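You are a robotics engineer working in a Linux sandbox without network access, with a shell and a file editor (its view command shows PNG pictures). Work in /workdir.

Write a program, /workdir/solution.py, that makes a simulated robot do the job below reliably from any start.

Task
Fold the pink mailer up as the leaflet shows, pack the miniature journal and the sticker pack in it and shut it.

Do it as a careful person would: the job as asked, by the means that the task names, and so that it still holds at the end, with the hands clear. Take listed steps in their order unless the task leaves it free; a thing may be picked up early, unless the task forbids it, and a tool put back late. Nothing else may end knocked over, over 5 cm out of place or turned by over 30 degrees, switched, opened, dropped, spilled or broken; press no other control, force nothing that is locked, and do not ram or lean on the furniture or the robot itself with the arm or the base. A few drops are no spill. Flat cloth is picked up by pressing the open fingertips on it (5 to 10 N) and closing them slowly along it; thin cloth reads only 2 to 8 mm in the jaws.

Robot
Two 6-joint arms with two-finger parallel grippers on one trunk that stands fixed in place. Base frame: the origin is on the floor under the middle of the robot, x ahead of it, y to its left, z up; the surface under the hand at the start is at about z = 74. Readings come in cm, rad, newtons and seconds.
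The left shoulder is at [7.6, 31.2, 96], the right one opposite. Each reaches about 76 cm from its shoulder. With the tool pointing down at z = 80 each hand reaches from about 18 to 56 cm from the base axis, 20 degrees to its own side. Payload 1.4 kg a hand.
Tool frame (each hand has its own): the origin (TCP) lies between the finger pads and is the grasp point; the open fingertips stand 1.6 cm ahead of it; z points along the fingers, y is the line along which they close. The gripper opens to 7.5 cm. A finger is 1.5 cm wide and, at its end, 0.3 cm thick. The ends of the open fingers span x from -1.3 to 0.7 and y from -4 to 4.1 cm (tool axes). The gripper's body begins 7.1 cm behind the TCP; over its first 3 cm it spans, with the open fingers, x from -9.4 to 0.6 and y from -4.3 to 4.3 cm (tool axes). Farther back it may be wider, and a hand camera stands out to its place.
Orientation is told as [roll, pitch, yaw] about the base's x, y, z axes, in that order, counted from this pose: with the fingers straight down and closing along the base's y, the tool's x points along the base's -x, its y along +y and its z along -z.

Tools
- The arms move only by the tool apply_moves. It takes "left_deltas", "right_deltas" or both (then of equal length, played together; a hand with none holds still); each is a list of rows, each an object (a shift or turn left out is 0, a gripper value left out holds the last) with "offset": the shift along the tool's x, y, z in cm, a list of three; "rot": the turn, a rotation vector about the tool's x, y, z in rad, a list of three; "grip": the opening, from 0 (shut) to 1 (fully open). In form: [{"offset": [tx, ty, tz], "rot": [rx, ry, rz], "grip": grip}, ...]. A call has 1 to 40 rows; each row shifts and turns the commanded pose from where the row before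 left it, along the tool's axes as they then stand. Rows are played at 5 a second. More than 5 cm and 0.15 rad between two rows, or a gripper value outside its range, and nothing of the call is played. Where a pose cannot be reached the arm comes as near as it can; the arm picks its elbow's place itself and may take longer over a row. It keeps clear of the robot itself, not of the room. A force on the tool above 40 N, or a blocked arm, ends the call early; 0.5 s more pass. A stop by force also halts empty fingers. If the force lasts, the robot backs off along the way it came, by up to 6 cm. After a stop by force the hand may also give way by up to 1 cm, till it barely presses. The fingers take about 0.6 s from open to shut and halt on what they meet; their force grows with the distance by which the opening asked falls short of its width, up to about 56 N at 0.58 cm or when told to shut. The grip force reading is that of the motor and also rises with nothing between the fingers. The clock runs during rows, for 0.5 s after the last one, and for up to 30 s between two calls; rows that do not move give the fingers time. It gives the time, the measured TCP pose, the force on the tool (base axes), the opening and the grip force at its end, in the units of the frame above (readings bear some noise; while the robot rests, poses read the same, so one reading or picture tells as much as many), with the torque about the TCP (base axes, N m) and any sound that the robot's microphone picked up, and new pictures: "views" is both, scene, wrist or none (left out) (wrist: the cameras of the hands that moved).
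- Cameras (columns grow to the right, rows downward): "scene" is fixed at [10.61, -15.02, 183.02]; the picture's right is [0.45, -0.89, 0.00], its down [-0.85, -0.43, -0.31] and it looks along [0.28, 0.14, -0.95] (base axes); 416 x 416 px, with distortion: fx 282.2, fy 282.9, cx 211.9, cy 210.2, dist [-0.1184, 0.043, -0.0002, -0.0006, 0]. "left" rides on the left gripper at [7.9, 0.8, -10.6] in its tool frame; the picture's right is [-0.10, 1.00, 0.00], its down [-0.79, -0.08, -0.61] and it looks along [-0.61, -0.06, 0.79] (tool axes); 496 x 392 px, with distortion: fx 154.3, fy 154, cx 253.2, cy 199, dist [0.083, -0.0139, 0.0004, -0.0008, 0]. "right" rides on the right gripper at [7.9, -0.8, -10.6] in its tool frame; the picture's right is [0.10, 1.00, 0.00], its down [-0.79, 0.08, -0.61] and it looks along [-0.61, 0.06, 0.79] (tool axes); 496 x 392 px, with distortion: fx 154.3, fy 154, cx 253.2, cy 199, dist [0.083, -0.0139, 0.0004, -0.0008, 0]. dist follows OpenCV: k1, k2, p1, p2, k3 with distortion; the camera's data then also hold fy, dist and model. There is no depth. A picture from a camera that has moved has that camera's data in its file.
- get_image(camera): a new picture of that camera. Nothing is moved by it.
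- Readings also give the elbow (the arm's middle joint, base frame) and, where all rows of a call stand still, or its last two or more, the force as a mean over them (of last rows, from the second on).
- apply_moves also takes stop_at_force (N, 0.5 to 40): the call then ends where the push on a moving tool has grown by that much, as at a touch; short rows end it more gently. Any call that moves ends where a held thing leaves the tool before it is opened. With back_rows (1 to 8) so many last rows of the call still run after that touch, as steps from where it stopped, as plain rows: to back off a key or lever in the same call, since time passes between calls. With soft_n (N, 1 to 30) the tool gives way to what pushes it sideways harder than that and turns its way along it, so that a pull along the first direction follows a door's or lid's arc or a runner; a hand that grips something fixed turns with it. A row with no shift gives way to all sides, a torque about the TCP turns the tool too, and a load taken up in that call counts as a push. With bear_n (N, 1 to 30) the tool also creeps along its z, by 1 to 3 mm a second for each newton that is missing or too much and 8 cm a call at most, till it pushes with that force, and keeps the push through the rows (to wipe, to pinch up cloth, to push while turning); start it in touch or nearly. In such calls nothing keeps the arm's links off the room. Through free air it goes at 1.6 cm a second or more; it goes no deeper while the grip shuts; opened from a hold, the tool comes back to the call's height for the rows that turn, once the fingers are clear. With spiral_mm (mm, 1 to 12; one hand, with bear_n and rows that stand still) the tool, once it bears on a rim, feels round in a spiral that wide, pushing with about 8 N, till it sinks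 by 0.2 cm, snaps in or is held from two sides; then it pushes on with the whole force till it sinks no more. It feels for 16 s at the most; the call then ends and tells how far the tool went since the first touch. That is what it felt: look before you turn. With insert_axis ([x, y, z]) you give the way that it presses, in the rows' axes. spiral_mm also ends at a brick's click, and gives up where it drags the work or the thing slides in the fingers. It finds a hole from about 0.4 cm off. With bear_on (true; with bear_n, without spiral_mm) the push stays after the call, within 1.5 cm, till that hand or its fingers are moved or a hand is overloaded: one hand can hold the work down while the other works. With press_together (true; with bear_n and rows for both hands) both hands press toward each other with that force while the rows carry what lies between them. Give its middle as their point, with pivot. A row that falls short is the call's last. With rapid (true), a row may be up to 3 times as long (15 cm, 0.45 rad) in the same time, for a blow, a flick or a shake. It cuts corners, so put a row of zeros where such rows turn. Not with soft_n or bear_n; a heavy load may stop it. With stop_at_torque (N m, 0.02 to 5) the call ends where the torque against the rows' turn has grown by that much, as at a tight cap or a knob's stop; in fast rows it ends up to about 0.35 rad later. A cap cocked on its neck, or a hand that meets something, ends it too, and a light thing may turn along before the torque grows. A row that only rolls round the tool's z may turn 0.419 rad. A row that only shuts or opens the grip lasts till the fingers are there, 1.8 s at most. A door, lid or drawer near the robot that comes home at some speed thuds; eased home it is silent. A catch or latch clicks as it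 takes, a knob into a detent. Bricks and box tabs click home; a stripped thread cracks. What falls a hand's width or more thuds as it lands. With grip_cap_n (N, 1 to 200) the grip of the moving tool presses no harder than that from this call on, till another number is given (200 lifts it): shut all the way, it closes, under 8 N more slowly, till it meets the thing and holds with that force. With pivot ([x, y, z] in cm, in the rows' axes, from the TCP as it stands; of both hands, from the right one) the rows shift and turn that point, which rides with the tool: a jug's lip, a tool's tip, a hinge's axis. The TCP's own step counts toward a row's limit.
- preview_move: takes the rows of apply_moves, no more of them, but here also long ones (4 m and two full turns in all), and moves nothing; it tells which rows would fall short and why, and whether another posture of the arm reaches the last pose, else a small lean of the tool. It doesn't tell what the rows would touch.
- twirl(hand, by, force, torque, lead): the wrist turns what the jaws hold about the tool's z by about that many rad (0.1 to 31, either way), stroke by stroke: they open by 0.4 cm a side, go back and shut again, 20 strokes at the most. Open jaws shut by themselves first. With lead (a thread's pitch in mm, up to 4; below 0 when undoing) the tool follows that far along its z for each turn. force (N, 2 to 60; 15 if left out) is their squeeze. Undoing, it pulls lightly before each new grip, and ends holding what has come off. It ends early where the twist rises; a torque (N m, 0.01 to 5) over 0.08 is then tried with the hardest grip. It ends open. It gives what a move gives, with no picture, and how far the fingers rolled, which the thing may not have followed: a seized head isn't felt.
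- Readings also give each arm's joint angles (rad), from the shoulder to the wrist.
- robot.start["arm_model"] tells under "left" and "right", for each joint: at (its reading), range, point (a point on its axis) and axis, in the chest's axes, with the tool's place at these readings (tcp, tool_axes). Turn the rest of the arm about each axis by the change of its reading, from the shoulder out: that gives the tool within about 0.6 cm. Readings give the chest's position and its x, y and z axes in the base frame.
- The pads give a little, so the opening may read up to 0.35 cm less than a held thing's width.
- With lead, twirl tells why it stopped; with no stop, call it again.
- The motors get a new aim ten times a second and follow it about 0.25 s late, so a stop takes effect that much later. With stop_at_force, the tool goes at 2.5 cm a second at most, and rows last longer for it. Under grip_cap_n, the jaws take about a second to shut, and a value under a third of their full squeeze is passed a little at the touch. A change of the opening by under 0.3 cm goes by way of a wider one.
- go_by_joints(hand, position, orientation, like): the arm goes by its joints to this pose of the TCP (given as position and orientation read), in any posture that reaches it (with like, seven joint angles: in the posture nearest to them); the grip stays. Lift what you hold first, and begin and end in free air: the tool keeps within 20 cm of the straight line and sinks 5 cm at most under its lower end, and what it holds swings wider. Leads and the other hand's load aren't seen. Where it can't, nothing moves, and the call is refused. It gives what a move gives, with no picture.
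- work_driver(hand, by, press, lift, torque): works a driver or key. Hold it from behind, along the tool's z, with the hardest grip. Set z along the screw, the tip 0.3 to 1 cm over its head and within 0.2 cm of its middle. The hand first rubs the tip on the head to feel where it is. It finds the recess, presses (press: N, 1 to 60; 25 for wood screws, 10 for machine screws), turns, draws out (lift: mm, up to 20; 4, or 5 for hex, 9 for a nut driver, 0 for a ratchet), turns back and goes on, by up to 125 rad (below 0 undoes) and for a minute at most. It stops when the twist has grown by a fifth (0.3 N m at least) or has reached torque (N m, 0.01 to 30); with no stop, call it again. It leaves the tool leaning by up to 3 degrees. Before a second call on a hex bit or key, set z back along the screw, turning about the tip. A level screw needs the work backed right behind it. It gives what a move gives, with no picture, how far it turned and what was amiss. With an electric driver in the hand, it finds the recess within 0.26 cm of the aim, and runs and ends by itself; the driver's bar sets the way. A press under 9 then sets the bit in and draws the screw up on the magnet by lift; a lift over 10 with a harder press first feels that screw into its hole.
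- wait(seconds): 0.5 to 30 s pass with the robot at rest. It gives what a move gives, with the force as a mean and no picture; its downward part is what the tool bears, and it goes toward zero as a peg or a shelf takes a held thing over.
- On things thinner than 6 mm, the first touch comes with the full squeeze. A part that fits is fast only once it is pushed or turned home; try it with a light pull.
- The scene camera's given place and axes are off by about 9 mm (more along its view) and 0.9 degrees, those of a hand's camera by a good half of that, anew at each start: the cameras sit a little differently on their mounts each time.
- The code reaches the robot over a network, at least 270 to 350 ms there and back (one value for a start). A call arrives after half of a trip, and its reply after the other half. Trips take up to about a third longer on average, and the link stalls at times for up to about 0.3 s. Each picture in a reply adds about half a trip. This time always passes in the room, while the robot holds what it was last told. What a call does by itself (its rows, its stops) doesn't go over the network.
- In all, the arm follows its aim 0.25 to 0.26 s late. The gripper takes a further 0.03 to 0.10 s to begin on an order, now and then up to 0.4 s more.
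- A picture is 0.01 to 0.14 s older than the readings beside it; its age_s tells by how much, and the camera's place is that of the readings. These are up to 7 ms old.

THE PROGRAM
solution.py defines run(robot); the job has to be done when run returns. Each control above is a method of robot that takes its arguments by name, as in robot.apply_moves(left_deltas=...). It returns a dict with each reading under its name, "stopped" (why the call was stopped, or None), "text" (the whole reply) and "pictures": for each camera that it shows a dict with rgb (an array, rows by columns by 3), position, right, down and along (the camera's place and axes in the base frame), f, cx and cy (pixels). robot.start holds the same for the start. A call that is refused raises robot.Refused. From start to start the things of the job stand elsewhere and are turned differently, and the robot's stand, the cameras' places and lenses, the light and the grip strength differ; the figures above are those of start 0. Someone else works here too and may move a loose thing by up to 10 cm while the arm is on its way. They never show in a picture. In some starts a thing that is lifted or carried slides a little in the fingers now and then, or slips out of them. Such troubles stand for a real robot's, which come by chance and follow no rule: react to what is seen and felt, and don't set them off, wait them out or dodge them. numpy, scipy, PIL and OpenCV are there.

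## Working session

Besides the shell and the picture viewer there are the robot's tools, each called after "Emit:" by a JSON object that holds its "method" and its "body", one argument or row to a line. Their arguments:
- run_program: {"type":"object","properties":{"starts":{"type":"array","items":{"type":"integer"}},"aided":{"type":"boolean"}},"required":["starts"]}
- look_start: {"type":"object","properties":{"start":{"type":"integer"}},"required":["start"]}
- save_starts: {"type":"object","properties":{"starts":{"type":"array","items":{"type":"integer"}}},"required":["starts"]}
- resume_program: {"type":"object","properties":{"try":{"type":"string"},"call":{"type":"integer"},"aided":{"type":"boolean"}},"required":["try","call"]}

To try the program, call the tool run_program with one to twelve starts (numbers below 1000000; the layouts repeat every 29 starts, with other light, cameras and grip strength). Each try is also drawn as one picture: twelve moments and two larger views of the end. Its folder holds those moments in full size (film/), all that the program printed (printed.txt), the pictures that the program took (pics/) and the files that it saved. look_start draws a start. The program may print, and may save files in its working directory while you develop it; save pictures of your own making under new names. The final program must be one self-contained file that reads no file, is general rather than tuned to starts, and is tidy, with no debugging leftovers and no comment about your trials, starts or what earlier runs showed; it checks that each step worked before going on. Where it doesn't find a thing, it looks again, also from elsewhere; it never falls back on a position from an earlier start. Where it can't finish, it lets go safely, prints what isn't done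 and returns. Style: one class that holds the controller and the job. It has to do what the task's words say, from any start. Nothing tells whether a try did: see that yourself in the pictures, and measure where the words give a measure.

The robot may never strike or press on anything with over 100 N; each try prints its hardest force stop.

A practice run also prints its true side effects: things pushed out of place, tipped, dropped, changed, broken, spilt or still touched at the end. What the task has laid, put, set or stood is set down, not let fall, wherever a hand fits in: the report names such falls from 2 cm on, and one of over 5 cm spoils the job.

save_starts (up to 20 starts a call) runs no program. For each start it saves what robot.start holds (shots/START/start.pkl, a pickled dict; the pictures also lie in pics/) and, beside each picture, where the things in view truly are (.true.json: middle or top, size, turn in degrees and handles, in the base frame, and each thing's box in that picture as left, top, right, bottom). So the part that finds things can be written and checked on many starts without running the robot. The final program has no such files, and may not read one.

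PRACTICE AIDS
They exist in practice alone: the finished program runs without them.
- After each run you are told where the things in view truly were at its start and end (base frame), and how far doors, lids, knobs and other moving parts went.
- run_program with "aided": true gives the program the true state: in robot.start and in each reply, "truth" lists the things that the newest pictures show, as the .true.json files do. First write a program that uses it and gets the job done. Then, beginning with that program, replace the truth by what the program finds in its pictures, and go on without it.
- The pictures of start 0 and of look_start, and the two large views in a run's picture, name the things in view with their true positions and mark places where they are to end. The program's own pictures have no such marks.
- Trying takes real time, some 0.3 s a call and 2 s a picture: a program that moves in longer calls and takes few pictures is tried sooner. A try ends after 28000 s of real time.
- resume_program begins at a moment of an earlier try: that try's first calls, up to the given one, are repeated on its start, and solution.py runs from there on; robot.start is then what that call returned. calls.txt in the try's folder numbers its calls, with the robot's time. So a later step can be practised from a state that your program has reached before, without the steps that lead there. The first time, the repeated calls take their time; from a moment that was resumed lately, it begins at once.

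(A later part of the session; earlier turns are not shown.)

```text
ARM_PRIOR = np.r_[[0] * 6, 0, 0, 0, 0.008, 0.015, 0, -0.002, -0.001, -0.001, -0.002, -0.003, -0.004, [0] * 42]
ARM_SPREAD = np.r_[0.012, 0.015, 0.015, 0.04, 0.04, 0.04, 0, 0.002, 0.002, 0.008, 0.008, 0, [0.0015] * 3, [0.0025] * 3,
                   ([0.1] * 3 + [0.004] * 3) * 6, [0.25] * 3, [0.01] * 3]
ARM = {"left": slice(0, 60), "right": slice(60, 120)}
BOX, FOLDS, SLACK = slice(120, 126), slice(126, 142), slice(142, 148)


def blank_panels():
    """The die-cut: each panel's parent, hinge point, hinge axis and outline when flat."""
    def both(half):
        return half + [(-x, y) for x, y in half[::-1]]

    def mirrored(points, sx, sy=1):
        return [(sx * x, sy * y) for x, y in points][::sx * sy]

    ear = [(9.48, 6.2), (14.65, 6.2), (15.03, 6.6), (15.03, 10.05), (12.6, 11.4), (9.48, 11.62)]
    outer = [(9.82, -5.95), (15.72, -6.03), (15.72, 6.03), (9.82, 5.95)]
    top = [(15.72, -5.62), (16.4, -5.62), (16.4, 5.62), (15.72, 5.62)]
    inner = [(16.4, -5.6), (22.15, -5.33), (22.15, -4.2), (22.45, -4.0), (22.45, -2.2), (22.15, -2.0),
             (22.15, 2.0), (22.45, 2.2), (22.45, 4.0), (22.15, 4.2), (22.15, 5.33), (16.4, 5.6)]
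    wing = [(8.7, 12.1), (9.6, 12.2), (10.5, 12.65), (11.5, 13.55), (12.6, 15.0), (13.8, 16.95), (13.8, 20.95),
            (8.7, 22.7)]
    panels = {
        "floor": (None, (0, 0), (1, 0), both([(9.82, -5.9), (9.82, 5.9)])),
        "front": ("floor", (0, -5.9), (-1, 0),
                  both([(0.45, -10.8), (0.9, -11.15), (1.12, -11.8), (9.48, -11.8), (9.48, -5.9)])),
        "back": ("floor", (0, 5.9), (1, 0), both([(9.48, 5.9), (9.48, 11.8)])),
        "lid": ("back", (0, 11.8), (1, 0), both([(8.7, 11.8), (8.7, 23.25)])),
        "tuck": ("lid", (0, 23.25), (1, 0), both([(8.33, 23.25), (8.33, 27.0), (8.0, 27.95), (7.35, 28.55), (6.4, 28.8)])),
    }
    for side, s in (("left", -1), ("right", 1)):
        panels[side + " front ear"] = ("front", (s * 9.48, 0), (0, -s), mirrored(ear, s, -1))
        panels[side + " back ear"] = ("back", (s * 9.48, 0), (0, -s), mirrored(ear, s))
        panels[side + " outer"] = ("floor", (s * 9.82, 0), (0, -s), mirrored(outer, s))
        panels[side + " top"] = (side + " outer", (s * 15.72, 0), (0, -s), mirrored(top, s))
        panels[side + " inner"] = (side + " top", (s * 16.4, 0), (0, -s), mirrored(inner, s))
        panels[side + " wing"] = ("lid", (s * 8.7, 0), (0, -s), mirrored(wing, s))
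    return {name: (parent, np.array([*point, 0.1]), np.array([*axis, 0.0]), np.array(outline))
            for name, (parent, point, axis, outline) in panels.items()}


PANELS = blank_panels()
NAMES = list(PANELS)


def turn(vector):
    return cv2.Rodrigues(np.asarray(vector, float))[0]


def turn_of(matrix):
    return Rotation.from_matrix(matrix).as_rotvec()


def unit(v):
    v = np.asarray(v, float)
    return v / (np.linalg.norm(v, axis=-1, keepdims=True) + 1e-12)


def tool_axes(fingers, camera_side):
    """The tool's rotation with its fingers along one direction and its camera towards another."""
    z = unit(fingers)
    y = unit(np.cross(z, camera_side))
    return np.column_stack([np.cross(y, z), y, z])


def project(picture, camera, points):
    """Pixels of points for a camera pose (place, rotation), and which of them are in the picture."""
    local = (points - camera[0]) @ camera[1]
    depth = np.maximum(local[..., 2], 0.3)
    x, y = local[..., 0] / depth, local[..., 1] / depth
    seen = (local[..., 2] > 1) & (x * x + y * y < 3.6)
    r2 = np.minimum(x * x + y * y, 3.6)
    k1, k2, p1, p2, k3 = picture.get("dist", np.zeros(5))
    radial = 1 + r2 * (k1 + r2 * (k2 + r2 * k3))
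    u = picture["f"] * (x * radial + 2 * p1 * x * y + p2 * (r2 + 2 * x * x)) + picture["cx"]
    v = picture.get("fy", picture["f"]) * (y * radial + p1 * (r2 + 2 * y * y) + 2 * p2 * x * y) + picture["cy"]
    rows, columns = picture["rgb"].shape[:2]
    return np.stack([u, v], -1), seen & (u > 3) & (v > 3) & (u < columns - 4) & (v < rows - 4)


def sample(image, pixels):
    grid = np.atleast_3d(pixels.reshape(-1, pixels.shape[-2], 2)).astype(np.float32)
    values = cv2.remap(np.asarray(image, np.float32), grid, None, cv2.INTER_LINEAR, borderMode=cv2.BORDER_REPLICATE)
    return values.reshape(pixels.shape[:-1] + image.shape[2:])


def chroma(rgb):
    logs = np.log(np.asarray(rgb, np.float32) + 4)
    return np.stack([logs[..., 0] - logs[..., 1], logs[..., 2] - logs[..., 1]], -1)


class Trouble(Exception):
    """A step that did not work."""


class Core:
    def __init__(self, robot):
        self.robot = robot
        self.now = robot.start
        self.chain = {hand: self.read_chain(hand) for hand in HANDS}
        self.state = np.r_[ARM_PRIOR, ARM_PRIOR, 42, 0, 74, 0, 0, -np.pi / 2, np.zeros(22)]
        self.cov = np.diag(np.r_[ARM_SPREAD, ARM_SPREAD, 3, 3, 0.5, 0.002, 0.002, 0.2, np.zeros(22)] ** 2)
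        self.aim = {hand: self.joints(hand) for hand in HANDS}
        self.sent = {hand: self.forward(hand, self.aim[hand])[:2] for hand in HANDS}
        self.heading = {hand: np.zeros(6) for hand in HANDS}
        self.trim = {hand: np.zeros(6) for hand in HANDS}
        self.force = {hand: np.zeros(3) for hand in HANDS}
        self.behind = {hand: False for hand in HANDS}
        self.servo = {hand: np.tile([1.0, 0], (6, 1)) for hand in HANDS}
        self.servo_cov = {hand: np.tile(np.diag([0.15, 0.004]) ** 2, (6, 1, 1)) for hand in HANDS}
        self.opening = {hand: FULL_OPENING for hand in HANDS}
        self.pink = {camera: np.array([0.33, 0.09]) for camera in (*HANDS, "scene")}
        self.told_mount = {hand: self.given_mount(hand) for hand in HANDS}
        self.mount = dict(self.told_mount)
        self.sounds = []
        self.build_blank()

    # ---------------------------------------------------------------- arm model

    def read_chain(self, hand):
        model, chest = self.robot.start["arm_model"][hand], np.array(self.now["chest position"])
        axes = Rotation.from_matrix(np.array(model["tool_axes"]).T).as_matrix()
        return dict(at=np.array(model["at"])[JOINTS], range=np.array(model["range"])[JOINTS],
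                    point=np.array(model["point"])[JOINTS] + chest, axis=unit(np.array(model["axis"])[JOINTS]),
                    tip=np.array(model["tcp"]) + chest + axes @ TIP, axes=axes)

    def forward(self, hand, q, twists=None):
        """Fingertip place, tool rotation, Jacobian and link frames at joint angles q."""
        chain = self.chain[hand]
        R, t, frames = np.eye(3), np.zeros(3), []
        for i, point in enumerate([*chain["point"], chain["tip"]]):
            step = turn(chain["axis"][i] * (q[i] - chain["at"][i])) if i < 6 else np.eye(3)
            frames.append((R @ point + t, R))
            if twists is not None:
                step, t = turn(twists[i, 3:]) @ step, t + R @ twists[i, :3]
            t, R = t + R @ (point - step @ point), R @ step
        tip = R @ chain["tip"] + t
        axes = np.array([frame[1] @ axis for frame, axis in zip(frames, chain["axis"])])
        levers = tip - np.array([frame[0] for frame in frames[:6]])
        return tip, R @ chain["axes"], np.vstack([np.cross(axes, levers).T, axes.T]), frames

    def gravity(self, hand, q):
        """The torque (N m) that the links' weight puts on each joint."""
        tip, R, jacobian, frames = self.forward(hand, q)
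        at = np.array([frame[0] for frame in frames[:6]])
        masses = np.array([0, 1.47, 0.98, 0.47, 0.4, 0.6])
        middles = np.array([at[0], (at[1] + at[2]) / 2, (at[2] + at[3]) / 2, 0.3 * at[3] + 0.7 * at[4], at[5],
                            tip + R @ [-4.5, 0, -11.6]])
        moments = np.cumsum((masses[:, None] * middles)[::-1], 0)[::-1] - np.cumsum(masses[::-1])[::-1, None] * at
        return (np.cross(moments, [0, 0, -0.0981]) * jacobian[3:].T).sum(1)

    def true_forward(self, hand, q, terms=None, heading=None):
        """As forward, but where the hand truly is when the motors read q."""
        terms = self.state[ARM[hand]] if terms is None else terms
        heading = self.heading[hand] if heading is None else heading
        bent = q + terms[:6] + terms[6:12] * self.gravity(hand, q) + terms[12:18] * heading
        return self.forward(hand, bent, terms[18:].reshape(7, 6))

    def solve(self, hand, pose, q, twists=None):
        q = np.array(q, float)
        for _ in range(40):
            tip, R, jacobian, _ = self.forward(hand, q, twists)
            miss = np.r_[pose[0] - tip, 20 * turn_of(pose[1] @ R.T)]
            if np.abs(miss).max() < 0.003:
                return q
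            jacobian[3:] *= 20
            step = np.linalg.solve(jacobian.T @ jacobian + 0.02 * np.eye(6), jacobian.T @ miss)
            q += step / max(1, np.abs(step).max() / 0.4)
        return None

    def inverse(self, hand, pose, q=None):
        """Motor angles that truly bring the hand to a pose, or None where it is out of reach."""
        terms, limits = self.state[ARM[hand]], self.chain[hand]["range"]
        q = self.solve(hand, pose, self.aim[hand] if q is None else q, terms[18:].reshape(7, 6))
        if q is None:
            return None
        q = q - terms[:6] - terms[6:12] * self.gravity(hand, q)
        return q if np.all((q > limits[:, 0] + 0.06) & (q < limits[:, 1] - 0.06)) else None

    def read_pose(self, hand):
        R = Rotation.from_euler("xyz", self.now[hand + "_orientation"]).as_matrix() @ np.diag([-1.0, 1, -1])
        return np.array(self.now[hand + "_position"]) + R @ TIP, R

    def joints(self, hand):
        return np.array(self.now[hand + "_joint angles"])[JOINTS]

    def where(self, hand):
        return self.true_forward(hand, self.joints(hand))[:2]

    def aimed(self, hand):
        return self.true_forward(hand, self.aim[hand], heading=np.zeros(6))[:2]

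    def width(self, hand):
        return self.now[hand + "_width"]

    # ---------------------------------------------------------------- motion

    def play(self, tracks, **options):
        """Plays rows of (motor angles, opening) for one or both hands."""
        count, done = max(map(len, tracks.values())), 0
        while done < count or any(self.behind[hand] for hand in tracks):
            rows = {hand + "_deltas": [] for hand in tracks}
            for _ in range(40):
                if done < count or any(self.behind[hand] for hand in tracks):
                    for hand, track in tracks.items():
                        rows[hand + "_deltas"].append(self.row(hand, *track[min(done, len(track) - 1)]))
                    done += 1
            self.now = self.robot.apply_moves(**rows, **options)
            self.after_move(tracks)

    def after_move(self, hands):
        short = [f"{key}: {value}" for key, value in self.now.items() if "out of reach" in key]
        if self.now["stopped"] or short:
            for hand in hands:
                self.aim[hand], self.behind[hand] = self.joints(hand), False
                self.sent[hand] = self.forward(hand, self.aim[hand] + self.lead(hand) * bool(short))[:2]
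            raise Trouble(f"a move ended early ({self.now['stopped'] or short[0]})")

    def lead(self, hand):
        """How far the motors must be told beyond their aim, against friction, weight and play."""
        load = self.gravity(hand, self.aim[hand])
        scale, bias = self.servo[hand].T
        drag = (JOINT_DRAG + JOINT_DRAG_PER_LOAD * np.abs(load)) * scale - self.state[ARM[hand]][12:18]
        push = self.force[hand] @ self.forward(hand, self.aim[hand])[2][:3] / 100 / JOINT_STIFFNESS
        return drag * self.heading[hand] + JOINT_BIAS_PER_LOAD * load + bias + self.trim[hand] + push

    def learn_servo(self, hand):
        """Refines each joint's friction and bias by what a move through free air has left."""
        drag = (JOINT_DRAG + JOINT_DRAG_PER_LOAD * np.abs(self.gravity(hand, self.aim[hand]))) * self.heading[hand]
        for j in np.flatnonzero(np.abs(self.heading[hand]) > 0.99):
            h, cov = np.array([drag[j], 1]), self.servo_cov[hand][j] + np.diag([0, 0.0004 ** 2])
            gain = cov @ h / (h @ cov @ h + JOINT_SCATTER[j] ** 2)
            self.servo[hand][j] += gain * np.clip(self.joint_miss(hand)[j] + self.trim[hand][j], -0.015, 0.015)
            self.servo_cov[hand][j] = cov - np.outer(gain, h @ cov)

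    def joint_miss(self, hand):
        return self.aim[hand] - self.state[ARM[hand]][12:18] * self.heading[hand] - self.joints(hand)

    def row(self, hand, q, opening, force):
        self.heading[hand] = np.clip(self.heading[hand] + (q - self.aim[hand]) / 0.005, -1, 1)
        self.trim[hand] *= np.exp(-np.abs(q - self.aim[hand]) / 0.05)
        self.aim[hand], self.opening[hand], self.force[hand] = q, opening, force
        (tip0, R0), (tip1, R1) = self.sent[hand], self.forward(hand, q + self.lead(hand))[:2]
        offset, rot = R0.T @ (tip1 - R1 @ TIP - tip0) + TIP, turn_of(R0.T @ R1)
        excess = max(1, np.linalg.norm(offset) / 4.8, np.linalg.norm(rot) / 0.145)
        offset, rot = np.round(offset / excess, 2), np.round(rot / excess, 3)
< truncated lines 332-374 >
...hand, own in stops.items()}, **options)

    def swing(self, stops, **options):
        self.play({hand: self.joint_track(hand, stop) for hand, stop in stops.items()}, **options)
        for hand in stops:
            self.learn_servo(hand)

    def grip(self, hand, opening, **options):
        self.play({hand: [(self.aim[hand], opening, self.force[hand])] * 2}, **options)

    def settle(self, *hands, tolerance=0.15):
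        """Takes out what the joints' friction has left of a move."""
        for _ in range(4):
            late = {}
            for hand in hands:
                miss = self.joint_miss(hand)
                if np.linalg.norm(self.aimed(hand)[0] - self.where(hand)[0]) > tolerance:
                    back = (miss * self.heading[hand] < 0.9 * np.abs(miss)) & (np.abs(miss) > 0.004)
                    self.heading[hand] = np.where(back, np.sign(miss), self.heading[hand])
                    self.trim[hand] = np.where(back, 0, np.clip(self.trim[hand] + miss, -0.025, 0.025))
                    late[hand] = [(self.aim[hand], self.opening[hand], self.force[hand])]
            if not late:
                return
            self.play(late)

    # ---------------------------------------------------------------- mailer model

    def build_blank(self):
        """Points along the panels' edges, and a map that tells the panel at each spot of the blank."""
        self.panel_map = np.full((920, 1000), -1, np.int8)
        points, tangents, owners = [], [], []
        for index, (_, _, _, outline) in enumerate(PANELS.values()):
            cv2.fillPoly(self.panel_map, [np.round((outline + [25, 15]) * 20).astype(np.int32)], index)
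            for a, b in zip(outline, np.roll(outline, -1, 0)):
                count = int(np.linalg.norm(b - a) / 0.55)
                for i in range(count):
                    points.append([*(a + (b - a) * (i + 0.5) / count), 0.1])
                    tangents.append([*unit(b - a), 0])
                    owners.append(index)
        self.edge_points, self.edge_tangents, self.edge_owners = map(np.array, (points, tangents, owners))
        self.hangs_on = np.eye(len(NAMES), dtype=bool)
        for index, (parent, *_) in enumerate(PANELS.values()):
            if parent:
                self.hangs_on[index] |= self.hangs_on[NAMES.index(parent)]

    def box_pose(self, state=None):
        box = (self.state if state is None else state)[BOX]
        return box[:3].copy(), turn([box[3], box[4], 0]) @ turn([0, 0, box[5]])

    def panel_poses(self, state=None):
        state = self.state if state is None else state
        poses = [self.box_pose(state)]
        for (parent, point, axis, _), angle in zip(list(PANELS.values())[1:], state[FOLDS]):
            (t, R), fold = poses[NAMES.index(parent)], turn(axis * angle)
            poses.append((t + R @ (point - fold @ point), R @ fold))
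        return np.array([pose[0] for pose in poses]), np.array([pose[1] for pose in poses])

    def at(self, place, R, opening=None, force=(0, 0, 0)):
        """A hand's stop, given in the mailer's frame, in the base frame."""
        origin, axes = self.box_pose()
        return Stop(origin + axes @ place, axes @ R, opening, axes @ force)

    def in_box(self, pose):
        origin, axes = self.box_pose()
        return axes.T @ (pose[0] - origin), axes.T @ pose[1]

    def fold(self, name):
        return np.degrees(self.state[FOLDS][NAMES.index(name) - 1])

    def expect(self, name, degrees, spread):
        self.doubt(FOLDS.start + NAMES.index(name) - 1, np.radians(spread), np.radians(degrees))

    def doubt(self, index, spread, value=None):
        """Forgets what was known of one term of the state."""
        self.cov[index, :] = self.cov[:, index] = 0
        self.cov[index, index] = spread ** 2
        if value is not None:
            self.state[index] = value

    def may_have_slid(self, distance):
        for index, spread in ((0, distance), (1, distance), (5, distance / 12)):
            self.cov[BOX.start + index, BOX.start + index] += spread ** 2

    def first_hit(self, poses, eye, rays):
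        """The panel that each ray meets first (-1 for none), and at what multiple of the ray."""
        nearest, panel = np.full(len(rays), np.inf), np.full(len(rays), -1)
        for index, (t, R) in enumerate(zip(*poses)):
            start, along = (eye - t) @ R - [0, 0, 0.1], rays @ R
            reach = -start[2] / np.where(np.abs(along[:, 2]) < 1e-9, 1e-9, along[:, 2])
            cell = np.clip((start[:2] + reach[:, None] * along[:, :2] + [25, 15]) * 20 + 0.5, 0, [999, 919]).astype(int)
            hit = (self.panel_map[cell[:, 1], cell[:, 0]] == index) & (reach > 0) & (reach < nearest)
            nearest[hit], panel[hit] = reach[hit], index
        return panel, nearest

    # ---------------------------------------------------------------- cameras

    def given_mount(self, hand):
        picture, (tip, R) = self.now["pictures"][hand], self.read_pose(hand)
        place, axes = self.given_camera(picture)
        return R.T @ (place - tip), R.T @ axes

    @staticmethod
    def given_camera(picture):
        axes = np.column_stack([picture["right"], picture["down"], picture["along"]])
        return np.array(picture["position"]), Rotation.from_matrix(axes).as_matrix()

    def snap(self, hand):
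        """A picture from a hand's camera, with the arm's posture."""
        picture = dict(self.robot.get_image(camera=hand)["pictures"][hand])
        place, axes = self.given_camera(picture)
        R = axes @ self.told_mount[hand][1].T
        q = self.solve(hand, (place - R @ self.told_mount[hand][0], R), self.joints(hand))
        picture.update(hand=hand, q=self.joints(hand) if q is None else q, heading=self.heading[hand].copy(), width=self.width(hand))
        return picture

    def camera(self, picture, state=None):
        state, hand = self.state if state is None else state, picture["hand"]
        tip, R, _, _ = self.true_forward(hand, picture["q"], state[ARM[hand]], picture["heading"])
        tip, R = tip + state[SLACK][:3], turn(state[SLACK][3:]) @ R
        return tip + R @ self.mount[hand][0], R @ self.mount[hand][1]

    def pinkness(self, rgb, camera):
        off = (chroma(rgb) - self.pink[camera]) / [0.2, 0.24]
        return np.clip(1.5 - 1.25 * np.linalg.norm(off, axis=-1), 0, 1)

    @staticmethod
    def edge_normals(picture, camera, points, tangents, outward):
        pixels, seen = project(picture, camera, points)
        along = project(picture, camera, points + 0.02 * tangents)[0] - pixels
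        out = project(picture, camera, points + 0.02 * outward)[0] - pixels
        normals = unit(along[:, ::-1] * [1, -1])
        return pixels, normals * np.sign((normals * out).sum(1))[:, None], seen

    def finger_edges(self, width):
        points, tangents, outward = [], [], []
        for side in (1, -1):
            for a, b in zip(FINGER_OUTLINE, FINGER_OUTLINE[1:]):
                for share in np.linspace(0.12, 0.88, 10):
                    points.append((a + (b - a) * share + [0, width / 2, 0]) * [1, side, 1])
                    tangents.append(unit(b - a) * [1, side, 1])
                    outward.append([0, side, 0])
        if width < 0.1:
            points, tangents, outward = points + [FINGER_OUTLINE[0] * [1, 0, 1]] * 3, tangents + [[0, 1, 0]] * 3, outward + [[0, 0, 1]] * 3
        return np.array(points), np.array(tangents), np.array(outward)

    def fit_mount(self, hand, pictures):
        """Places a hand's camera by where its pictures show the fingers."""
        place, axes = self.mount[hand]
        edges = [self.finger_edges(picture["width"]) for picture in pictures]
        reds = [np.log(cv2.GaussianBlur(picture["rgb"][..., 0].astype(np.float32), (0, 0), 0.7) + 10) for picture in pictures]
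        shifts = np.mgrid[-1:1.01:0.125, -1.5:1.51:0.125, -3:3.01:0.25].reshape(3, -1).T @ axes.T
        score = 0
        for picture, red, edge in zip(pictures, reds, edges):
            normals = self.edge_normals(picture, (place, axes), *edge)[1]
            pixels = project(picture, (place, axes), edge[0] - shifts[:, None])[0]
            score += np.minimum(sample(red, pixels + 1.5 * normals) - sample(red, pixels - 1.5 * normals), 0.7).sum(1)
        x = np.r_[shifts[np.argmax(score)], 0, 0, 0]

        def mounted(x):
            return turn(0.006 * x[3:]) @ (place + x[:3]), turn(0.006 * x[3:]) @ axes

        def misses(x):
            return np.concatenate([((project(picture, mounted(x), points)[0] - found) * normals).sum(1)
                                   for picture, points, found, normals in matches] + [x[3:]])

        for _ in range(3):
            matches, offsets = [], np.arange(-3, 3.1, 0.5)
            for picture, edge in zip(pictures, edges):
                pixels, normals, _ = self.edge_normals(picture, mounted(x), *edge)
                profile = sample(picture["rgb"][..., 0], pixels[:, None] + offsets[:, None] * normals[:, None])
                rise = np.maximum(np.diff(profile, axis=1), 0) ** 2
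                found = pixels + normals * (rise @ (offsets[:-1] + 0.25) / (rise.sum(1) + 1e-6))[:, None]
                clear = profile[:, -1] - profile[:, 0] > 15
                matches.append((picture, edge[0][clear], found[clear], normals[clear]))
            x = least_squares(misses, x, loss="cauchy", f_scale=0.4).x
        self.mount[hand] = mounted(x)
        return np.median(np.abs(misses(x)))

    # ---------------------------------------------------------------- tracking the mailer

    def edge_geometry(self, state, eye):
        """The edge points as the outline of card of some thickness, with their tangents and outward directions."""
        poses = self.panel_poses(state)
        t, R = poses[0][self.edge_owners], poses[1][self.edge_owners]
        points = np.einsum("nij,nj->ni", R, self.edge_points) + t
        tangents = np.einsum("nij,nj->ni", R, self.edge_tangents)
        outward = unit(np.cross(tangents, points - eye))
        outward *= np.sign((outward * np.cross(tangents, R[:, :, 2])).sum(1))[:, None]
        points += outward * np.abs((outward * R[:, :, 2]).sum(1))[:, None] * CARD / 2
        return poses, points, tangents, outward

    def match_edges(self, picture, state, reach):
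        """Finds, within reach pixels of where the model puts it, the outline of the card."""
        camera = self.camera(picture, state)
        poses, points, tangents, outward = self.edge_geometry(state, camera[0])
        pixels, normals, seen = self.edge_normals(picture, camera, points, tangents, outward)
        rays = points - camera[0]
        pixel = np.linalg.norm(rays, axis=1, keepdims=True) / picture["f"]
        for gap in (1.0, 3.5):
            seen &= self.first_hit(poses, camera[0], rays + gap * pixel * outward)[0] < 0
        seen &= self.first_hit(poses, camera[0], rays - (CARD / 2 + 2 * pixel) * outward)[0] >= 0
        index = np.flatnonzero(seen)
        if len(index) == 0:
            return index, pixels[index], normals[index], index
        offsets = np.arange(-reach - 3, reach + 3.01, 0.5)
        colours = sample(picture["rgb"], pixels[index, None] + offsets[:, None] * normals[index, None])
        pink = self.pinkness(colours, picture["hand"])
        drop = (pink[:, :-12] + pink[:, 2:-10] + pink[:, 4:-8] - pink[:, 8:-4] - pink[:, 10:-2] - pink[:, 12:]) / 3
        best, each = np.argmax(drop - 0.25 * np.abs(offsets[6:-6]) / reach, 1), np.arange(len(index))
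        window = colours[each[:, None], best[:, None] + np.arange(13)]
        inside, outside = window[:, :2].mean(1), window[:, -2:].mean(1)
        hidden = (np.abs(chroma(outside)).max(1) < 0.22) & (outside[:, 0] < 0.55 * inside[:, 0])
        contrast = inside - outside * ((inside * outside).sum(1) / ((outside ** 2).sum(1) + 1))[:, None]
        share = ((window - outside[:, None]) * contrast[:, None]).sum(2) / (((inside - outside) * contrast).sum(1)[:, None] + 1e-3)
        found = pixels[index] + normals[index] * (offsets[best] + 0.5 * np.clip(share, -0.2, 1.2).sum(1) - 0.25)[:, None]
        good = (drop[each, best] > 0.45) & ~hidden
        return index[good], found[good], normals[index][good], index

    def edge_jacobian(self, picture, state, index, normals):
        """Pixels of the edge points, and how they move along their normals with each term of the state."""
        hand, camera = picture["hand"], self.camera(picture, state)
        poses, points, _, _ = self.edge_geometry(state, camera[0])
        points = points[index]
        pixels = project(picture, camera, points)[0]
        pull = np.column_stack([((project(picture, camera, points + 0.01 * axis)[0] - pixels) * normals).sum(1) * 100
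                                for axis in np.eye(3)])
        H = np.zeros((len(index), len(state)))
        H[:, BOX] = np.hstack([pull, np.cross(points - poses[0][0], pull)])
        for k, (_, point, axis, _) in enumerate(PANELS.values()):
            if k:
                swing = np.cross(poses[1][k] @ axis, points - poses[0][k] - poses[1][k] @ point)
                H[:, FOLDS.start + k - 1] = (swing * pull).sum(1) * self.hangs_on[self.edge_owners[index], k]
        tip, _, jacobian, frames = self.true_forward(hand, picture["q"], state[ARM[hand]], picture["heading"])
        H[:, SLACK] = -np.hstack([pull, np.cross(points - tip, pull)])
        twists = [np.block([[R, np.cross(R.T, tip - point).T], [np.zeros((3, 3)), R]]) for point, R in frames]
        H[:, ARM[hand]] = H[:, SLACK] @ np.hstack([jacobian, jacobian * self.gravity(hand, picture["q"]),
                                                   jacobian * picture["heading"], *twists])
        return pixels, H

    def track(self, picture, reaches=(12, 7, 4, 3), need=0.4):
        """Refines arms, mailer and folds by one picture; tells what share of the outline was where it should be."""
        for index, spread in zip(range(SLACK.start, SLACK.stop), [0.07] * 3 + [0.003] * 3):
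            self.doubt(index, spread, 0)
        state, identity = self.state.copy(), np.eye(len(self.state))
        for reach in reaches:
            index, found, normals, sought = self.match_edges(picture, state, reach)
            if len(index) < 12:
                return 0.0
            for scale in (reach, reach / 2, reach / 4):
                pixels, H = self.edge_jacobian(picture, state, index, normals)
                miss = ((found - pixels) * normals).sum(1)
                weighted = H.T / (1 + (miss / scale) ** 2) / max(1.2, reach / 3) ** 2
                cov = np.linalg.solve(identity + self.cov @ weighted @ H, self.cov)
                state = self.state + cov @ weighted @ (miss + H @ (state - self.state))
        share = np.sum(np.abs(miss) < 1.5) / len(sought)
        picture.update(state=state.copy(), found=found[np.abs(miss) < 1.5])
        if share > need:
            self.state, self.cov = state, (cov + cov.T) / 2
            self.state[SLACK] = 0
        return share
```

```bash
cd /workdir; cat dev/job.py dev/dbg.py dev/ex.py dev/L dev/V; cat solution.py
```

```text
from core import *
import core

X, Y, Z = np.eye(3)
SIDE = {"left": -1, "right": 1}
OTHER = {"left": "right", "right": "left"}
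TOUCH = 0.22


def sin(degrees):
    return np.sin(np.radians(degrees))


def cos(degrees):
    return np.cos(np.radians(degrees))


class Job(Core):
    def stop(self, hand, place, tilt, opening=0.0, force=(0, 0, 0), ground=False):
        """A stop in the mailer's frame, with x towards the hand's own side.

        tilt: degrees by which the fingers point inwards and towards the lid, and by which the
        camera is swung from the front wall to the hand's own side.
        ground: the height is that of the lowest corner of the fingertips over what they touch.
        """
        mirror, (inward, forward, spin) = np.array([SIDE[hand], 1, 1]), np.radians(tilt)
        R = turn(X * forward) @ turn(Y * inward * SIDE[hand]) @ turn(Z * spin * SIDE[hand]) @ tool_axes(-Z, -Y)
        lift = ground * (TOUCH + 0.5 * abs(R[2, 0]))
        return self.at(mirror * place + lift * Z, R, opening, mirror * force)

    def place_of(self, hand):
        return self.in_box(self.where(hand))[0] * [SIDE[hand], 1, 1]

    def press(self, hand, spot, tilt, force=12):
        self.move(hand, self.stop(hand, [*spot, 1.5], tilt, ground=True), step=2.5)
        self.move(hand, *[self.stop(hand, [*spot, z], tilt, 0, -Z * force * share, True)
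                          for z, share in ((0.3, 0), (CARD, 0), (CARD, 0.3), (CARD, 1))])

    def rise(self, hand, height):
        place, R = self.aimed(hand)
        self.move(hand, Stop(place, R), Stop(place + 0.5 * Z, R), Stop(np.r_[place[:2], self.state[BOX][2] + height], R), step=2.5)

    def scoop(self, hand, edge, inward, tilt, path):
        """Trails the fingertips over the table against an edge and carries it up by friction."""
        edge, inward = np.r_[edge, 0], np.r_[inward, 0]

        def at(depth, z, force=0 * Z):
            return self.stop(hand, edge + inward * (depth - 0.15) + z * Z, tilt, 0, force, True)

        self.move(hand, at(-0.6, 1.5), step=2.5)
        self.move(hand, at(-0.6, 0.35), at(-0.6, 0.05), at(-0.6, 0, -2.5 * Z))
        self.st(hand)
        for down in (2.0, 1.3, 0.6, 0, -0.7):
            self.move(hand, *[at(0, 0, 4.5 * inward - down * Z)] * 2, step=0.2)
            self.st(hand)
            if (self.place_of(hand) - edge) @ inward > -0.3:
                break
        self.move(hand, at(0, 0, 3 * inward),
                  *[at(depth, z, 2.5 * unit(inward * z - depth * Z)) for depth, z in path], step=0.45)
        self.st(hand);self.tr('scooped')
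"""Development wrapper: logs calls, pictures with model overlay, and checkpoints for resume."""
import os
os.environ['OMP_NUM_THREADS']='1';os.environ['OPENBLAS_NUM_THREADS']='1'
import pickle,time,traceback,numpy as np,cv2
np.set_printoptions(precision=2,suppress=True,linewidth=200)
SH={'front wall':'F','back wall':'B','lid':'lid','tuck flap':'tuck'}
for s in ('left','right'):
    for a,b in (('front ear','fe'),('back ear','be'),('outer wall','o'),('wall top','t'),('inner wall','i'),('lid wing','w')): SH[s+' '+a]=s[0].upper()+b
class Rob:
    def __init__(s,r):
        s.r=r;s.start=r.start;s.Refused=r.Refused;s.n=0;s.f=open('log.txt','w');s.truth={};s.calls=[];s.fresh={};s.note(r.start)
    def say(s,*a): print(f'[{s.n}]',*a,file=s.f,flush=True)
    def note(s,r):
        if r.get('pictures'):
            s.fresh={t['name']:t for t in r.get('truth') or []}
        else: s.fresh={t['name']:t for t in r.get('truth') or []}
        s.truth.update(s.fresh)
    def __getattr__(s,name):
        def f(**k):
            r=getattr(s.r,name)(**k);s.n+=1;s.note(r)
            s.calls.append((name,k,{a:b for a,b in r.items() if a not in('pictures','text')}))
            for l in r['text'].split('\n'):
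                if l and not l.startswith(('time','left_','right_','chest','left joints','right joints','pictures','taken')): s.say('TEXT',l[:250])
            return r
        return f
def wrap(M,Base):
    class Dbg(Base):
        def __init__(s,robot,ck=None):
            robot=Rob(robot);s.t0=time.time();os.makedirs('ov',exist_ok=True)
            if ck:
                d=pickle.load(open(ck,'rb'));robot.n=d.pop('_n');robot.start=d.pop('_start');now=robot.r.start
                Base.__init__(s,robot);s.__dict__.update(d)
                if 'left_position' in now: s.now=now
            else: Base.__init__(s,robot)
        def say(s,*a): s.robot.say(*a)
        def ck(s,name):
            d={k:v for k,v in s.__dict__.items() if k not in('robot','t0','panel_map','edge_points','edge_tangents','edge_owners')};d['_n']=s.robot.n;d['_start']=s.robot.start
            pickle.dump(d,open(f'ck_{name}.pkl','wb'));s.say('CK',name,'t',s.now['time'],'real',round(time.time()-s.t0))
        def tr(s,label=''):
            T=s.robot.fresh;m=T.get('pink mailer')
            s.say(label,'TRUE',(m['centre'],m['yaw'],m['tilt']) if m else '',' '.join(f"{b}={T['pink mailer '+a]['now']:.0f}" for a,b in SH.items() if 'pink mailer '+a in T and abs(T['pink mailer '+a]['now'])>.9))
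        def st(s,h,label=''):
            s.say(label,h[0],'at',s.in_box(s.where(h))[0],'err',s.in_box(s.where(h))[0]-s.in_box(s.aimed(h))[0],'F',(s.box_pose()[1].T@s.now[h+'_contact_force']).round(0),'w',s.width(h))
        def overlay(s,p,label='',state=None):
            im=cv2.resize(p['rgb'][...,::-1],None,fx=2,fy=2,interpolation=cv2.INTER_CUBIC);im=(255*(im/255)**.75).astype(np.uint8)
            if state is not None:
                cam=s.camera(p,state);poses,P,_,_=s.edge_geometry(state,cam[0]);uv,ok=M.project(p,cam,P)
                ok&=s.first_hit(poses,cam[0],P-cam[0])[1]>.97
                for u in uv[ok]: cv2.circle(im,tuple(int(a) for a in u*2+1),1,(255,255,0),-1)
                for u in p.get('found',[]): cv2.circle(im,tuple(int(a) for a in u*2+1),2,(0,255,0),-1)
            if p['rgb'].shape[0]!=p['rgb'].shape[1]: im=cv2.rotate(im,cv2.ROTATE_180)
            cv2.imwrite(f"ov/{s.robot.n:04d}{p.get('hand','s')[0]}_{label}.jpg",im)
        def track(s,p,*a,**k):
            pre=(s.state.copy(),s.cov.copy(),dict(s.mount),dict(s.pink))
            r=Base.track(s,p,*a,**k);s.overlay(p,'trk',p.get('state',s.state))
            pickle.dump((p,pre),open(f"ov/{s.robot.n:04d}.pkl",'wb'))
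            s.say('track',p['hand'][0],round(float(r),2),s.state[M.BOX][:3],np.degrees(s.state[M.BOX][3:]).round(1),'slack',p.get('state',s.state)[M.SLACK][:3]);return r
        def see(s,label,*cams):
            for c in cams or ('left','right'):
                p=s.snap(c) if c!='scene' else s.robot.get_image(camera=c)['pictures'][c];s.overlay(p,label)
            s.tr(label)
        def guard(s,f):
            try: f(s)
            except Exception: s.say(traceback.format_exc()[-900:])
            pickle.dump(s.robot.calls,open('calls.pkl','wb'));s.say('END t',s.now['time'],'real',round(time.time()-s.t0))
    return Dbg
import dbg,core
from job import *
D=dbg.wrap(core,Job); A=np.array; rad=np.radians
def lean(deg,toward):
    t=unit(toward); return A([t[0]*np.sin(rad(deg)),t[1]*np.sin(rad(deg)),-np.cos(rad(deg))])
PARK={'left':Stop(A([30,38,96.]),tool_axes([.2,0,-1],[-1,0,0])),'right':Stop(A([30,-36,96.]),tool_axes([.2,0,-1],[-1,0,0]))}
def calib(s):
    m=s.robot.truth['pink mailer'];s.state[BOX]=[m['centre'][0]+.5,m['centre'][1]-.5,74,0,0,rad(m['yaw'])]
    s.swing(PARK); rng=np.random.default_rng(0)
    for h,sg in (('left',1),('right',-1)):
        c=s.at([0,5,0],np.eye(3))[0];k=0
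        az=np.arctan2(c[1]-30*sg,c[0]-6);d=A([np.cos(az),np.sin(az),0])
        s.swing({h:Stop(c-10*d+[0,0,7],tool_axes(lean(0,d),-d))});P=[]
        for w in (7.5,4,0): s.grip(h,w);P.append(s.snap(h))
        s.say('mount',s.fit_mount(h,P),s.mount[h][0]+TIP)
        s.track(P[-1],(30,20,12,7,4,3))
        while k<14:
            p=c+[rng.uniform(-14,8),rng.uniform(-6,22)*sg,rng.uniform(6,16)];az=np.arctan2(p[1]-30*sg,p[0]-6)
            R=turn([0,0,az])@turn([rng.uniform(-.7,.7),rng.uniform(-.9,.5),0])@turn([0,0,rng.uniform(-1.6,1.6)])@np.diag([-1.,1,-1])
            q=s.inverse(h,(p,R))
            if q is None or q[2]<.5: continue
            cam=p+R@s.mount[h][0];d=R@[-.3,0,.95];hit=cam+d*(74-cam[2])/d[2]
            if np.linalg.norm(hit-c)>13 or min(s.forward(h,s.aim[h]+(q-s.aim[h])*u)[0][2] for u in np.linspace(0,1,10))<78: continue
            s.swing({h:Stop(p,R)});s.track(s.snap(h),(30,20,12,7,4,3) if k<4 else (12,7,4,3));k+=1;s.st(h)
        s.swing({h:PARK[h]})
    s.cov[:120]=0;s.cov[:,:120]=0;s.tr();s.ck('cal')

def sync(s):
    m=s.robot.truth['pink mailer'];s.state[BOX][:2]=A(m['centre'][:2])+[.34,-.07];s.state[BOX][5]=rad(m['yaw']+.2)
def ang(s,*n): return [s.robot.truth['pink mailer '+a]['now'] for b in n for a in dbg.SH if dbg.SH[a]==b]
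def fing(p,R,w,out):
    "tip place that puts the pad of the finger on the `out` side at p"
    return A(p,float)-R[:,1]*np.sign(R[:,1]@out)*w/2
#!/usr/bin/env bash
R=$(ls -dt /workdir/runs/*|head -1); echo $R; cat $R/log.txt | grep -v "${1:-^$}" | cut -c1-220
#!/usr/bin/env bash
# V cols scale pattern...
R=$(ls -dt /workdir/runs/*|head -1); c=$1; s=$2; shift; shift; F=""
for p in "$@"; do F="$F $(ls $R/ov/$p*.jpg)"; done
python3 /workdir/dev/mont.py /workdir/view/a.png $c $s $F
import sys; sys.path.insert(0,'/workdir/dev')
from ex import *
def exp(s):
    h='right';t=(0,5,0)
    s.move(h,s.stop(h,[16,-9,4],t),step=2.5)
    for f in (2,2,3):
        def at(d,z,F=0*Z): return s.stop(h,[15.15-d,-9,z],t,0,F,True)
        s.move(h,at(-.6,1.5),step=2.5);s.move(h,at(-.6,.35),at(-.6,.05),at(-.6,0,-2*Z));z0=pos(s,h)[2]
        s.move(h,*[at(0,0,-4*X-1.5*Z)]*2,step=.2);s.st(h,(f,round(z0,2)))
        for a in (6,12,20,30,40,50):
            s.move(h,at(5.55-5.55*cos(a),5.55*sin(a),f*A([-cos(a),0,-sin(a)])),step=.3);s.st(h,(a,ang(s,'F','Rfe')))
            if a>6 and ang(s,'Rfe')[0]<a/3: break
        s.move(h,at(-1.5,4),step=2);s.tr()
        if ang(s,'Rfe')[0]>8: break
    else: return
    s.ck('ear');T=(55,0,0)
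    s.move(h,s.stop(h,[16,-10,.6],T),s.stop(h,[12,-10.6,.55],T));s.st(h);s.tr()
    for x in (10.5,9.5,8.5,7.5): s.move(h,s.stop(h,[x,-10.8,.5],T));s.st(h);s.tr()
    s.see('under')
    for a in (15,30,45,60): s.move(h,s.stop(h,[7.5,-6.3-4.6*cos(a),4.6*sin(a)],T));s.st(h);s.tr()
    s.see('up');s.move(h,s.stop(h,[7.5,-14,3],T));s.see('rel');s.ck('front')
def pos(s,h): return s.place_of(h)
def run(robot): D(robot,'/workdir/runs/025_start1/ck_hold.pkl').guard(exp)
```

```bash
cd /workdir; sed -n 262,312p dev/core.py; ls start0 start0/pics; df -h /workdir | tail -1; nproc
```

```text
            self.servo[hand][j] += gain * np.clip(self.joint_miss(hand)[j] + self.trim[hand][j], -0.015, 0.015)
            self.servo_cov[hand][j] = cov - np.outer(gain, h @ cov)

    def joint_miss(self, hand):
        return self.aim[hand] - self.state[ARM[hand]][12:18] * self.heading[hand] - self.joints(hand)

    def row(self, hand, q, opening, force):
        self.heading[hand] = np.clip(self.heading[hand] + (q - self.aim[hand]) / 0.005, -1, 1)
        self.trim[hand] *= np.exp(-np.abs(q - self.aim[hand]) / 0.05)
        self.aim[hand], self.opening[hand], self.force[hand] = q, opening, force
        (tip0, R0), (tip1, R1) = self.sent[hand], self.forward(hand, q + self.lead(hand))[:2]
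        offset, rot = R0.T @ (tip1 - R1 @ TIP - tip0) + TIP, turn_of(R0.T @ R1)
        excess = max(1, np.linalg.norm(offset) / 4.8, np.linalg.norm(rot) / 0.145)
        offset, rot = np.round(offset / excess, 2), np.round(rot / excess, 3)
        self.behind[hand] = excess > 1
        self.sent[hand] = tip0 + R0 @ (offset - TIP + turn(rot) @ TIP), R0 @ turn(rot)
        return dict(offset=offset.tolist(), rot=rot.tolist(), grip=float(np.clip(opening / FULL_OPENING, 0, 1)))

    def anchor(self, hand):
        """Tells the arm its pose anew, as rows only add to a command that a stop leaves unknown."""
        tip, R = self.sent[hand]
        orientation = Rotation.from_matrix(R @ np.diag([-1.0, 1, -1])).as_euler("xyz")
        self.now = self.robot.go_by_joints(hand=hand, position=(tip - R @ TIP).tolist(), orientation=orientation.tolist(),
                                           like=list(self.now[hand + "_joint angles"]))

    def line_track(self, hand, stops, step):
        """Rows that lead the fingertips in straight lines through the stops."""
        last, q, track = Stop(*self.aimed(hand), self.opening[hand], self.force[hand]), self.aim[hand], []
        for stop in stops:
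            stop = stop._replace(opening=last.opening) if stop.opening is None else stop
            shift, twist = stop.place - last.place, turn_of(last.axes.T @ stop.axes)
            count = int(max(1, np.ceil(np.linalg.norm(shift) / step), np.ceil(np.linalg.norm(twist) / 0.075)))
            for u in np.arange(1, count + 1) / count:
                q = self.inverse(hand, (last.place + shift * u, last.axes @ turn(twist * u)), q)
                if q is None:
                    raise Trouble(f"the {hand} hand cannot reach {np.round(stop.place, 1)}")
                track.append((q, last.opening + (stop.opening - last.opening) * u, last.force + (stop.force - last.force) * u))
            last = stop
        return track

    def joint_track(self, hand, stop):
        goal = self.inverse(hand, stop)
        if goal is None:
            goal = self.inverse(hand, stop, [0.5, 0.6, 1.6, 0.6, 1.57, 0])
        if goal is None:
            raise Trouble(f"the {hand} hand cannot reach {np.round(stop.place, 1)}")
        start, opening = self.aim[hand], self.opening[hand] if stop.opening is None else stop.opening
        rates = [self.forward(hand, start + (goal - start) * u)[2] @ (goal - start) for u in np.linspace(0, 1, 5)]
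        need = max(max(np.linalg.norm(rate[:3]) / 3.0, np.linalg.norm(rate[3:]) / 0.1) for rate in rates)
        shares = np.cumsum([0.4] + [1] * int(np.ceil(need)) + [0.5, 0.2, 0.05])
        return [(start + (goal - start) * share, opening, np.zeros(3)) for share in shares / shares[-1]]
start0:
pics

start0/pics:
000_left.json
000_left.png
000_right.json
000_right.png
000_scene.json
000_scene.png
/dev/vda        252G  2.0G   80G   3% /
2
```

View /workdir/start0/pics/000_scene.png

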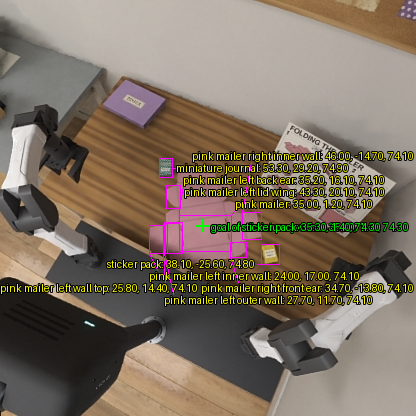

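```bash
cd /workdir; dev/L | tail -50; ls runs/026_start1 runs/026_start1/film; cat shots/1/*scene*.true.json 2>/dev/null | head -100; ls shots/1 shots/1/pics
```

```text
/workdir/runs/026_start1
[102] (2, np.float64(0.29)) r at [15.03 -9.26  0.32] err [-0.12 -0.26  0.05] F [ 7. -5.  4.] w 0.0
[103] (6, [0.0, 4.3]) r at [15.11 -9.22  0.71] err [-0.02 -0.23 -0.14] F [ 3. -0. -5.] w 0.0
[104] (12, [0.0, 0.4]) r at [14.7  -8.88  1.42] err [-0.33  0.11  0.  ] F [ 1.  0. -4.] w 0.0
[105]  TRUE ([38.6, -0.5, 74.1], -86.0, 0) 
[108] (2, np.float64(0.3)) r at [15.07 -9.22  0.27] err [-0.09 -0.23  0.01] F [ 6. -5.  4.] w 0.0
[109] (6, [0.0, 5.7]) r at [15.1  -9.17  0.83] err [-0.02 -0.17 -0.02] F [ 2. -1. -4.] w 0.0
[110] (12, [0.0, 10.4]) r at [15.03 -9.13  1.26] err [-0.   -0.14 -0.15] F [ 4. -0. -5.] w 0.0
[111] (20, [0.0, 17.8]) r at [14.86 -9.18  1.95] err [ 0.04 -0.18 -0.21] F [ 4. -1. -5.] w 0.0
[112] (30, [0.0, 27.0]) r at [14.52 -9.23  2.79] err [ 0.11 -0.23 -0.25] F [ 4.  1. -5.] w 0.0
[113] (40, [0.0, 36.7]) r at [14.05 -9.23  3.59] err [ 0.2  -0.24 -0.24] F [ 3. -0. -5.] w 0.0
[114] (50, [0.0, 45.8]) r at [13.5  -9.27  4.23] err [ 0.33 -0.28 -0.29] F [ 3. -0. -5.] w 0.0
[115]  TRUE ([38.6, -0.5, 74.1], -86.0, 0) Rfe=19
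[115] CK ear t 259.0 real 58
[116]  r at [ 12.16 -10.84   0.49] err [ 0.16 -0.24 -0.06] F [ 4.  4. -4.] w 0.0
[116]  TRUE ([38.6, -0.5, 74.1], -86.0, 0) Rfe=36
[117]  r at [ 10.58 -11.     0.47] err [ 0.07 -0.2  -0.03] F [ 4.  4. -5.] w 0.0
[117]  TRUE ([38.6, -0.5, 74.1], -86.0, 0) Rfe=49
[118]  r at [ 10.09 -10.9    0.2 ] err [ 0.59 -0.11 -0.3 ] F [ 7.  4. -5.] w 0.0
[118]  TRUE ([38.6, -0.5, 74.1], -86.0, 0) Rfe=52
[119]  r at [  9.97 -10.88   0.21] err [ 1.47 -0.09 -0.29] F [16.  3.  0.] w 0.0
[119]  TRUE ([38.6, -0.5, 74.1], -86.0, 0) F=1 Rfe=53
[120]  r at [  9.62 -10.94   0.25] err [ 2.12 -0.15 -0.25] F [22.  0.  7.] w 0.0
[120]  TRUE ([38.6, -0.4, 74.1], -87.0, 0) F=3 Rfe=54
[122] under TRUE ([38.6, -0.4, 74.1], -87.0, 0) F=3 Rfe=54
[123]  r at [  9.27 -11.08   0.26] err [ 1.77 -0.34 -0.93] F [11.  1. -3.] w 0.0
[123]  TRUE ([38.6, -0.2, 74.1], -88.0, 0) F=3 Rfe=55
[124]  r at [  9.03 -11.21   0.45] err [ 1.53 -0.93 -1.85] F [  5.  -2. -10.] w 0.0
[124]  TRUE ([38.4, -0.2, 74.1], -89.0, 0) F=5 Rfe=58
[125]  r at [  9.02 -11.1    1.06] err [ 1.52 -1.55 -2.19] F [  2.  -4. -11.] w 0.0
[125]  TRUE ([38.4, -0.2, 74.2], -89.0, 0) F=12 Rfe=61
[126]  r at [  9.08 -10.97   1.49] err [ 1.58 -2.37 -2.49] F [  1.  -5. -11.] w 0.0
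[126]  TRUE ([38.5, -0.2, 74.3], -88.0, 1) F=14 Lbe=1 Lo=1 Rfe=61
[128] up TRUE ([38.5, -0.2, 74.3], -88.0, 1) F=14 Lbe=1 Lo=1 Rfe=61
[131] rel TRUE ([38.1, 0.0, 74.1], -91.0, 0) F=3 Lbe=1 Rfe=87
[131] CK front t 278.2 real 106
[131] END t 278.2 real 106
runs/026_start1:
calls.pkl
calls.txt
ck_ear.pkl
ck_front.pkl
film
film.png
log.txt
ov
pics
printed.txt
solution.py

runs/026_start1/film:
00_224s.png
01_224s.png
02_236s.png
03_236s.png
04_250s.png
05_250s.png
06_264s.png
07_264s.png
08_278s.png
09_278s.png
10_279s.png
11_279s.png
shots/1:
pics
start.pkl

shots/1/pics:
000_left.json
000_left.png
000_left.true.json
000_right.json
000_right.png
000_right.true.json
000_scene.json
000_scene.png
000_scene.true.json
```

```bash
cd /workdir; python3 -c "
import json
d=json.load(open('shots/1/pics/000_scene.true.json'))
for t in (d if isinstance(d,list) else d.get('things',d)):
    print({k:v for k,v in t.items() if k!='box'})
" | cut -c1-330; ls view | head -50
```

```text
{'name': 'pink mailer', 'centre': [37.6, -0.7, 74.1], 'size': [19.6, 11.8, 0.3], 'yaw': -84.0, 'tilt': 0, 'foot_top_z': [74.0, 74.3]}
{'name': 'miniature journal', 'centre': [31.5, 42.5, 74.9], 'size': [5.4, 7.8, 1.8], 'yaw': 28.0, 'tilt': 0, 'foot_top_z': [74.0, 75.8]}
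{'name': 'pink mailer inside', 'top': [38.0, -0.7, 74.3], 'size': [15.2, 9.1], 'yaw': -84.0}
{'name': 'sticker pack', 'centre': [26.7, -28.2, 74.8], 'size': [5.0, 7.0, 1.6], 'yaw': 44.0, 'tilt': 0, 'foot_top_z': [74.0, 75.6]}
{'name': 'pink mailer right front ear', 'centre': [30.2, -13.7, 74.1], 'handles': [[30.8, -15.7, 74.1]], 'moves': 'turns', 'axis': [-0.99, -0.1, 0.0], 'pivot': [29.7, -11.1, 74.1], 'now': -0.0, 'shut_open': [90.0, 0.0]}
{'name': 'pink mailer left inner wall', 'centre': [35.6, 18.5, 74.1], 'handles': [[35.3, 20.6, 74.1]], 'moves': 'turns', 'axis': [0.99, 0.1, 0.0], 'pivot': [35.9, 15.6, 74.1], 'now': 0.0, 'shut_open': [90.0, 0.0]}
{'name': 'pink mailer left wall top', 'centre': [35.9, 15.3, 74.1], 'moves': 'turns', 'axis': [0.99, 0.1, 0.0], 'pivot': [35.9, 14.9, 74.1], 'now': 0.0, 'shut_open': [90.0, 0.0]}
{'name': 'pink mailer left outer wall', 'centre': [36.2, 12.0, 74.1], 'moves': 'turns', 'axis': [0.99, 0.1, 0.0], 'pivot': [36.5, 9.1, 74.1], 'now': -0.0, 'shut_open': [90.0, 0.0]}
{'name': 'pink mailer right outer wall', 'centre': [38.9, -13.4, 74.1], 'moves': 'turns', 'axis': [-0.99, -0.1, 0.0], 'pivot': [38.6, -10.5, 74.1], 'now': -0.0, 'shut_open': [90.0, 0.0]}
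{'name': 'pink mailer right wall top', 'centre': [39.2, -16.7, 74.1], 'moves': 'turns', 'axis': [-0.99, -0.1, 0.0], 'pivot': [39.2, -16.4, 74.1], 'now': 0.0, 'shut_open': [90.0, 0.0]}
{'name': 'pink mailer right inner wall', 'centre': [39.6, -19.9, 74.1], 'handles': [[39.8, -22.0, 74.1]], 'moves': 'turns', 'axis': [-0.99, -0.1, 0.0], 'pivot': [39.3, -17.0, 74.1], 'now': 0.0, 'shut_open': [90.0, 0.0]}
{'name': 'pink mailer left front ear', 'centre': [27.6, 10.4, 74.1], 'handles': [[27.8, 12.5, 74.1]], 'moves': 'turns', 'axis': [0.99, 0.1, 0.0], 'pivot': [27.7, 7.8, 74.1], 'now': -0.0, 'shut_open': [90.0, 0.0]}
{'name': 'pink mailer left back ear', 'centre': [45.0, 12.2, 74.1], 'handles': [[44.4, 14.3, 74.1]], 'moves': 'turns', 'axis': [0.99, 0.1, 0.0], 'pivot': [45.5, 9.7, 74.1], 'now': 0.0, 'shut_open': [90.0, 0.0]}
{'name': 'pink mailer front wall', 'centre': [28.8, -1.6, 74.1], 'moves': 'turns', 'axis': [-0.1, 0.99, 0.0], 'pivot': [31.7, -1.3, 74.1], 'now': 0.0, 'shut_open': [90.0, 0.0]}
{'name': 'pink mailer right back ear', 'centre': [47.5, -11.8, 74.1], 'handles': [[47.3, -14.0, 74.1]], 'moves': 'turns', 'axis': [-0.99, -0.1, 0.0], 'pivot': [47.4, -9.2, 74.1], 'now': 0.0, 'shut_open': [90.0, 0.0]}
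{'name': 'pink mailer left lid wing', 'centre': [54.0, 11.9, 74.1], 'handles': [[55.0, 14.1, 74.1]], 'moves': 'turns', 'axis': [0.99, 0.1, 0.0], 'pivot': [54.0, 9.7, 74.1], 'now': 0.0, 'shut_open': [90.0, 0.0]}
a.png
```

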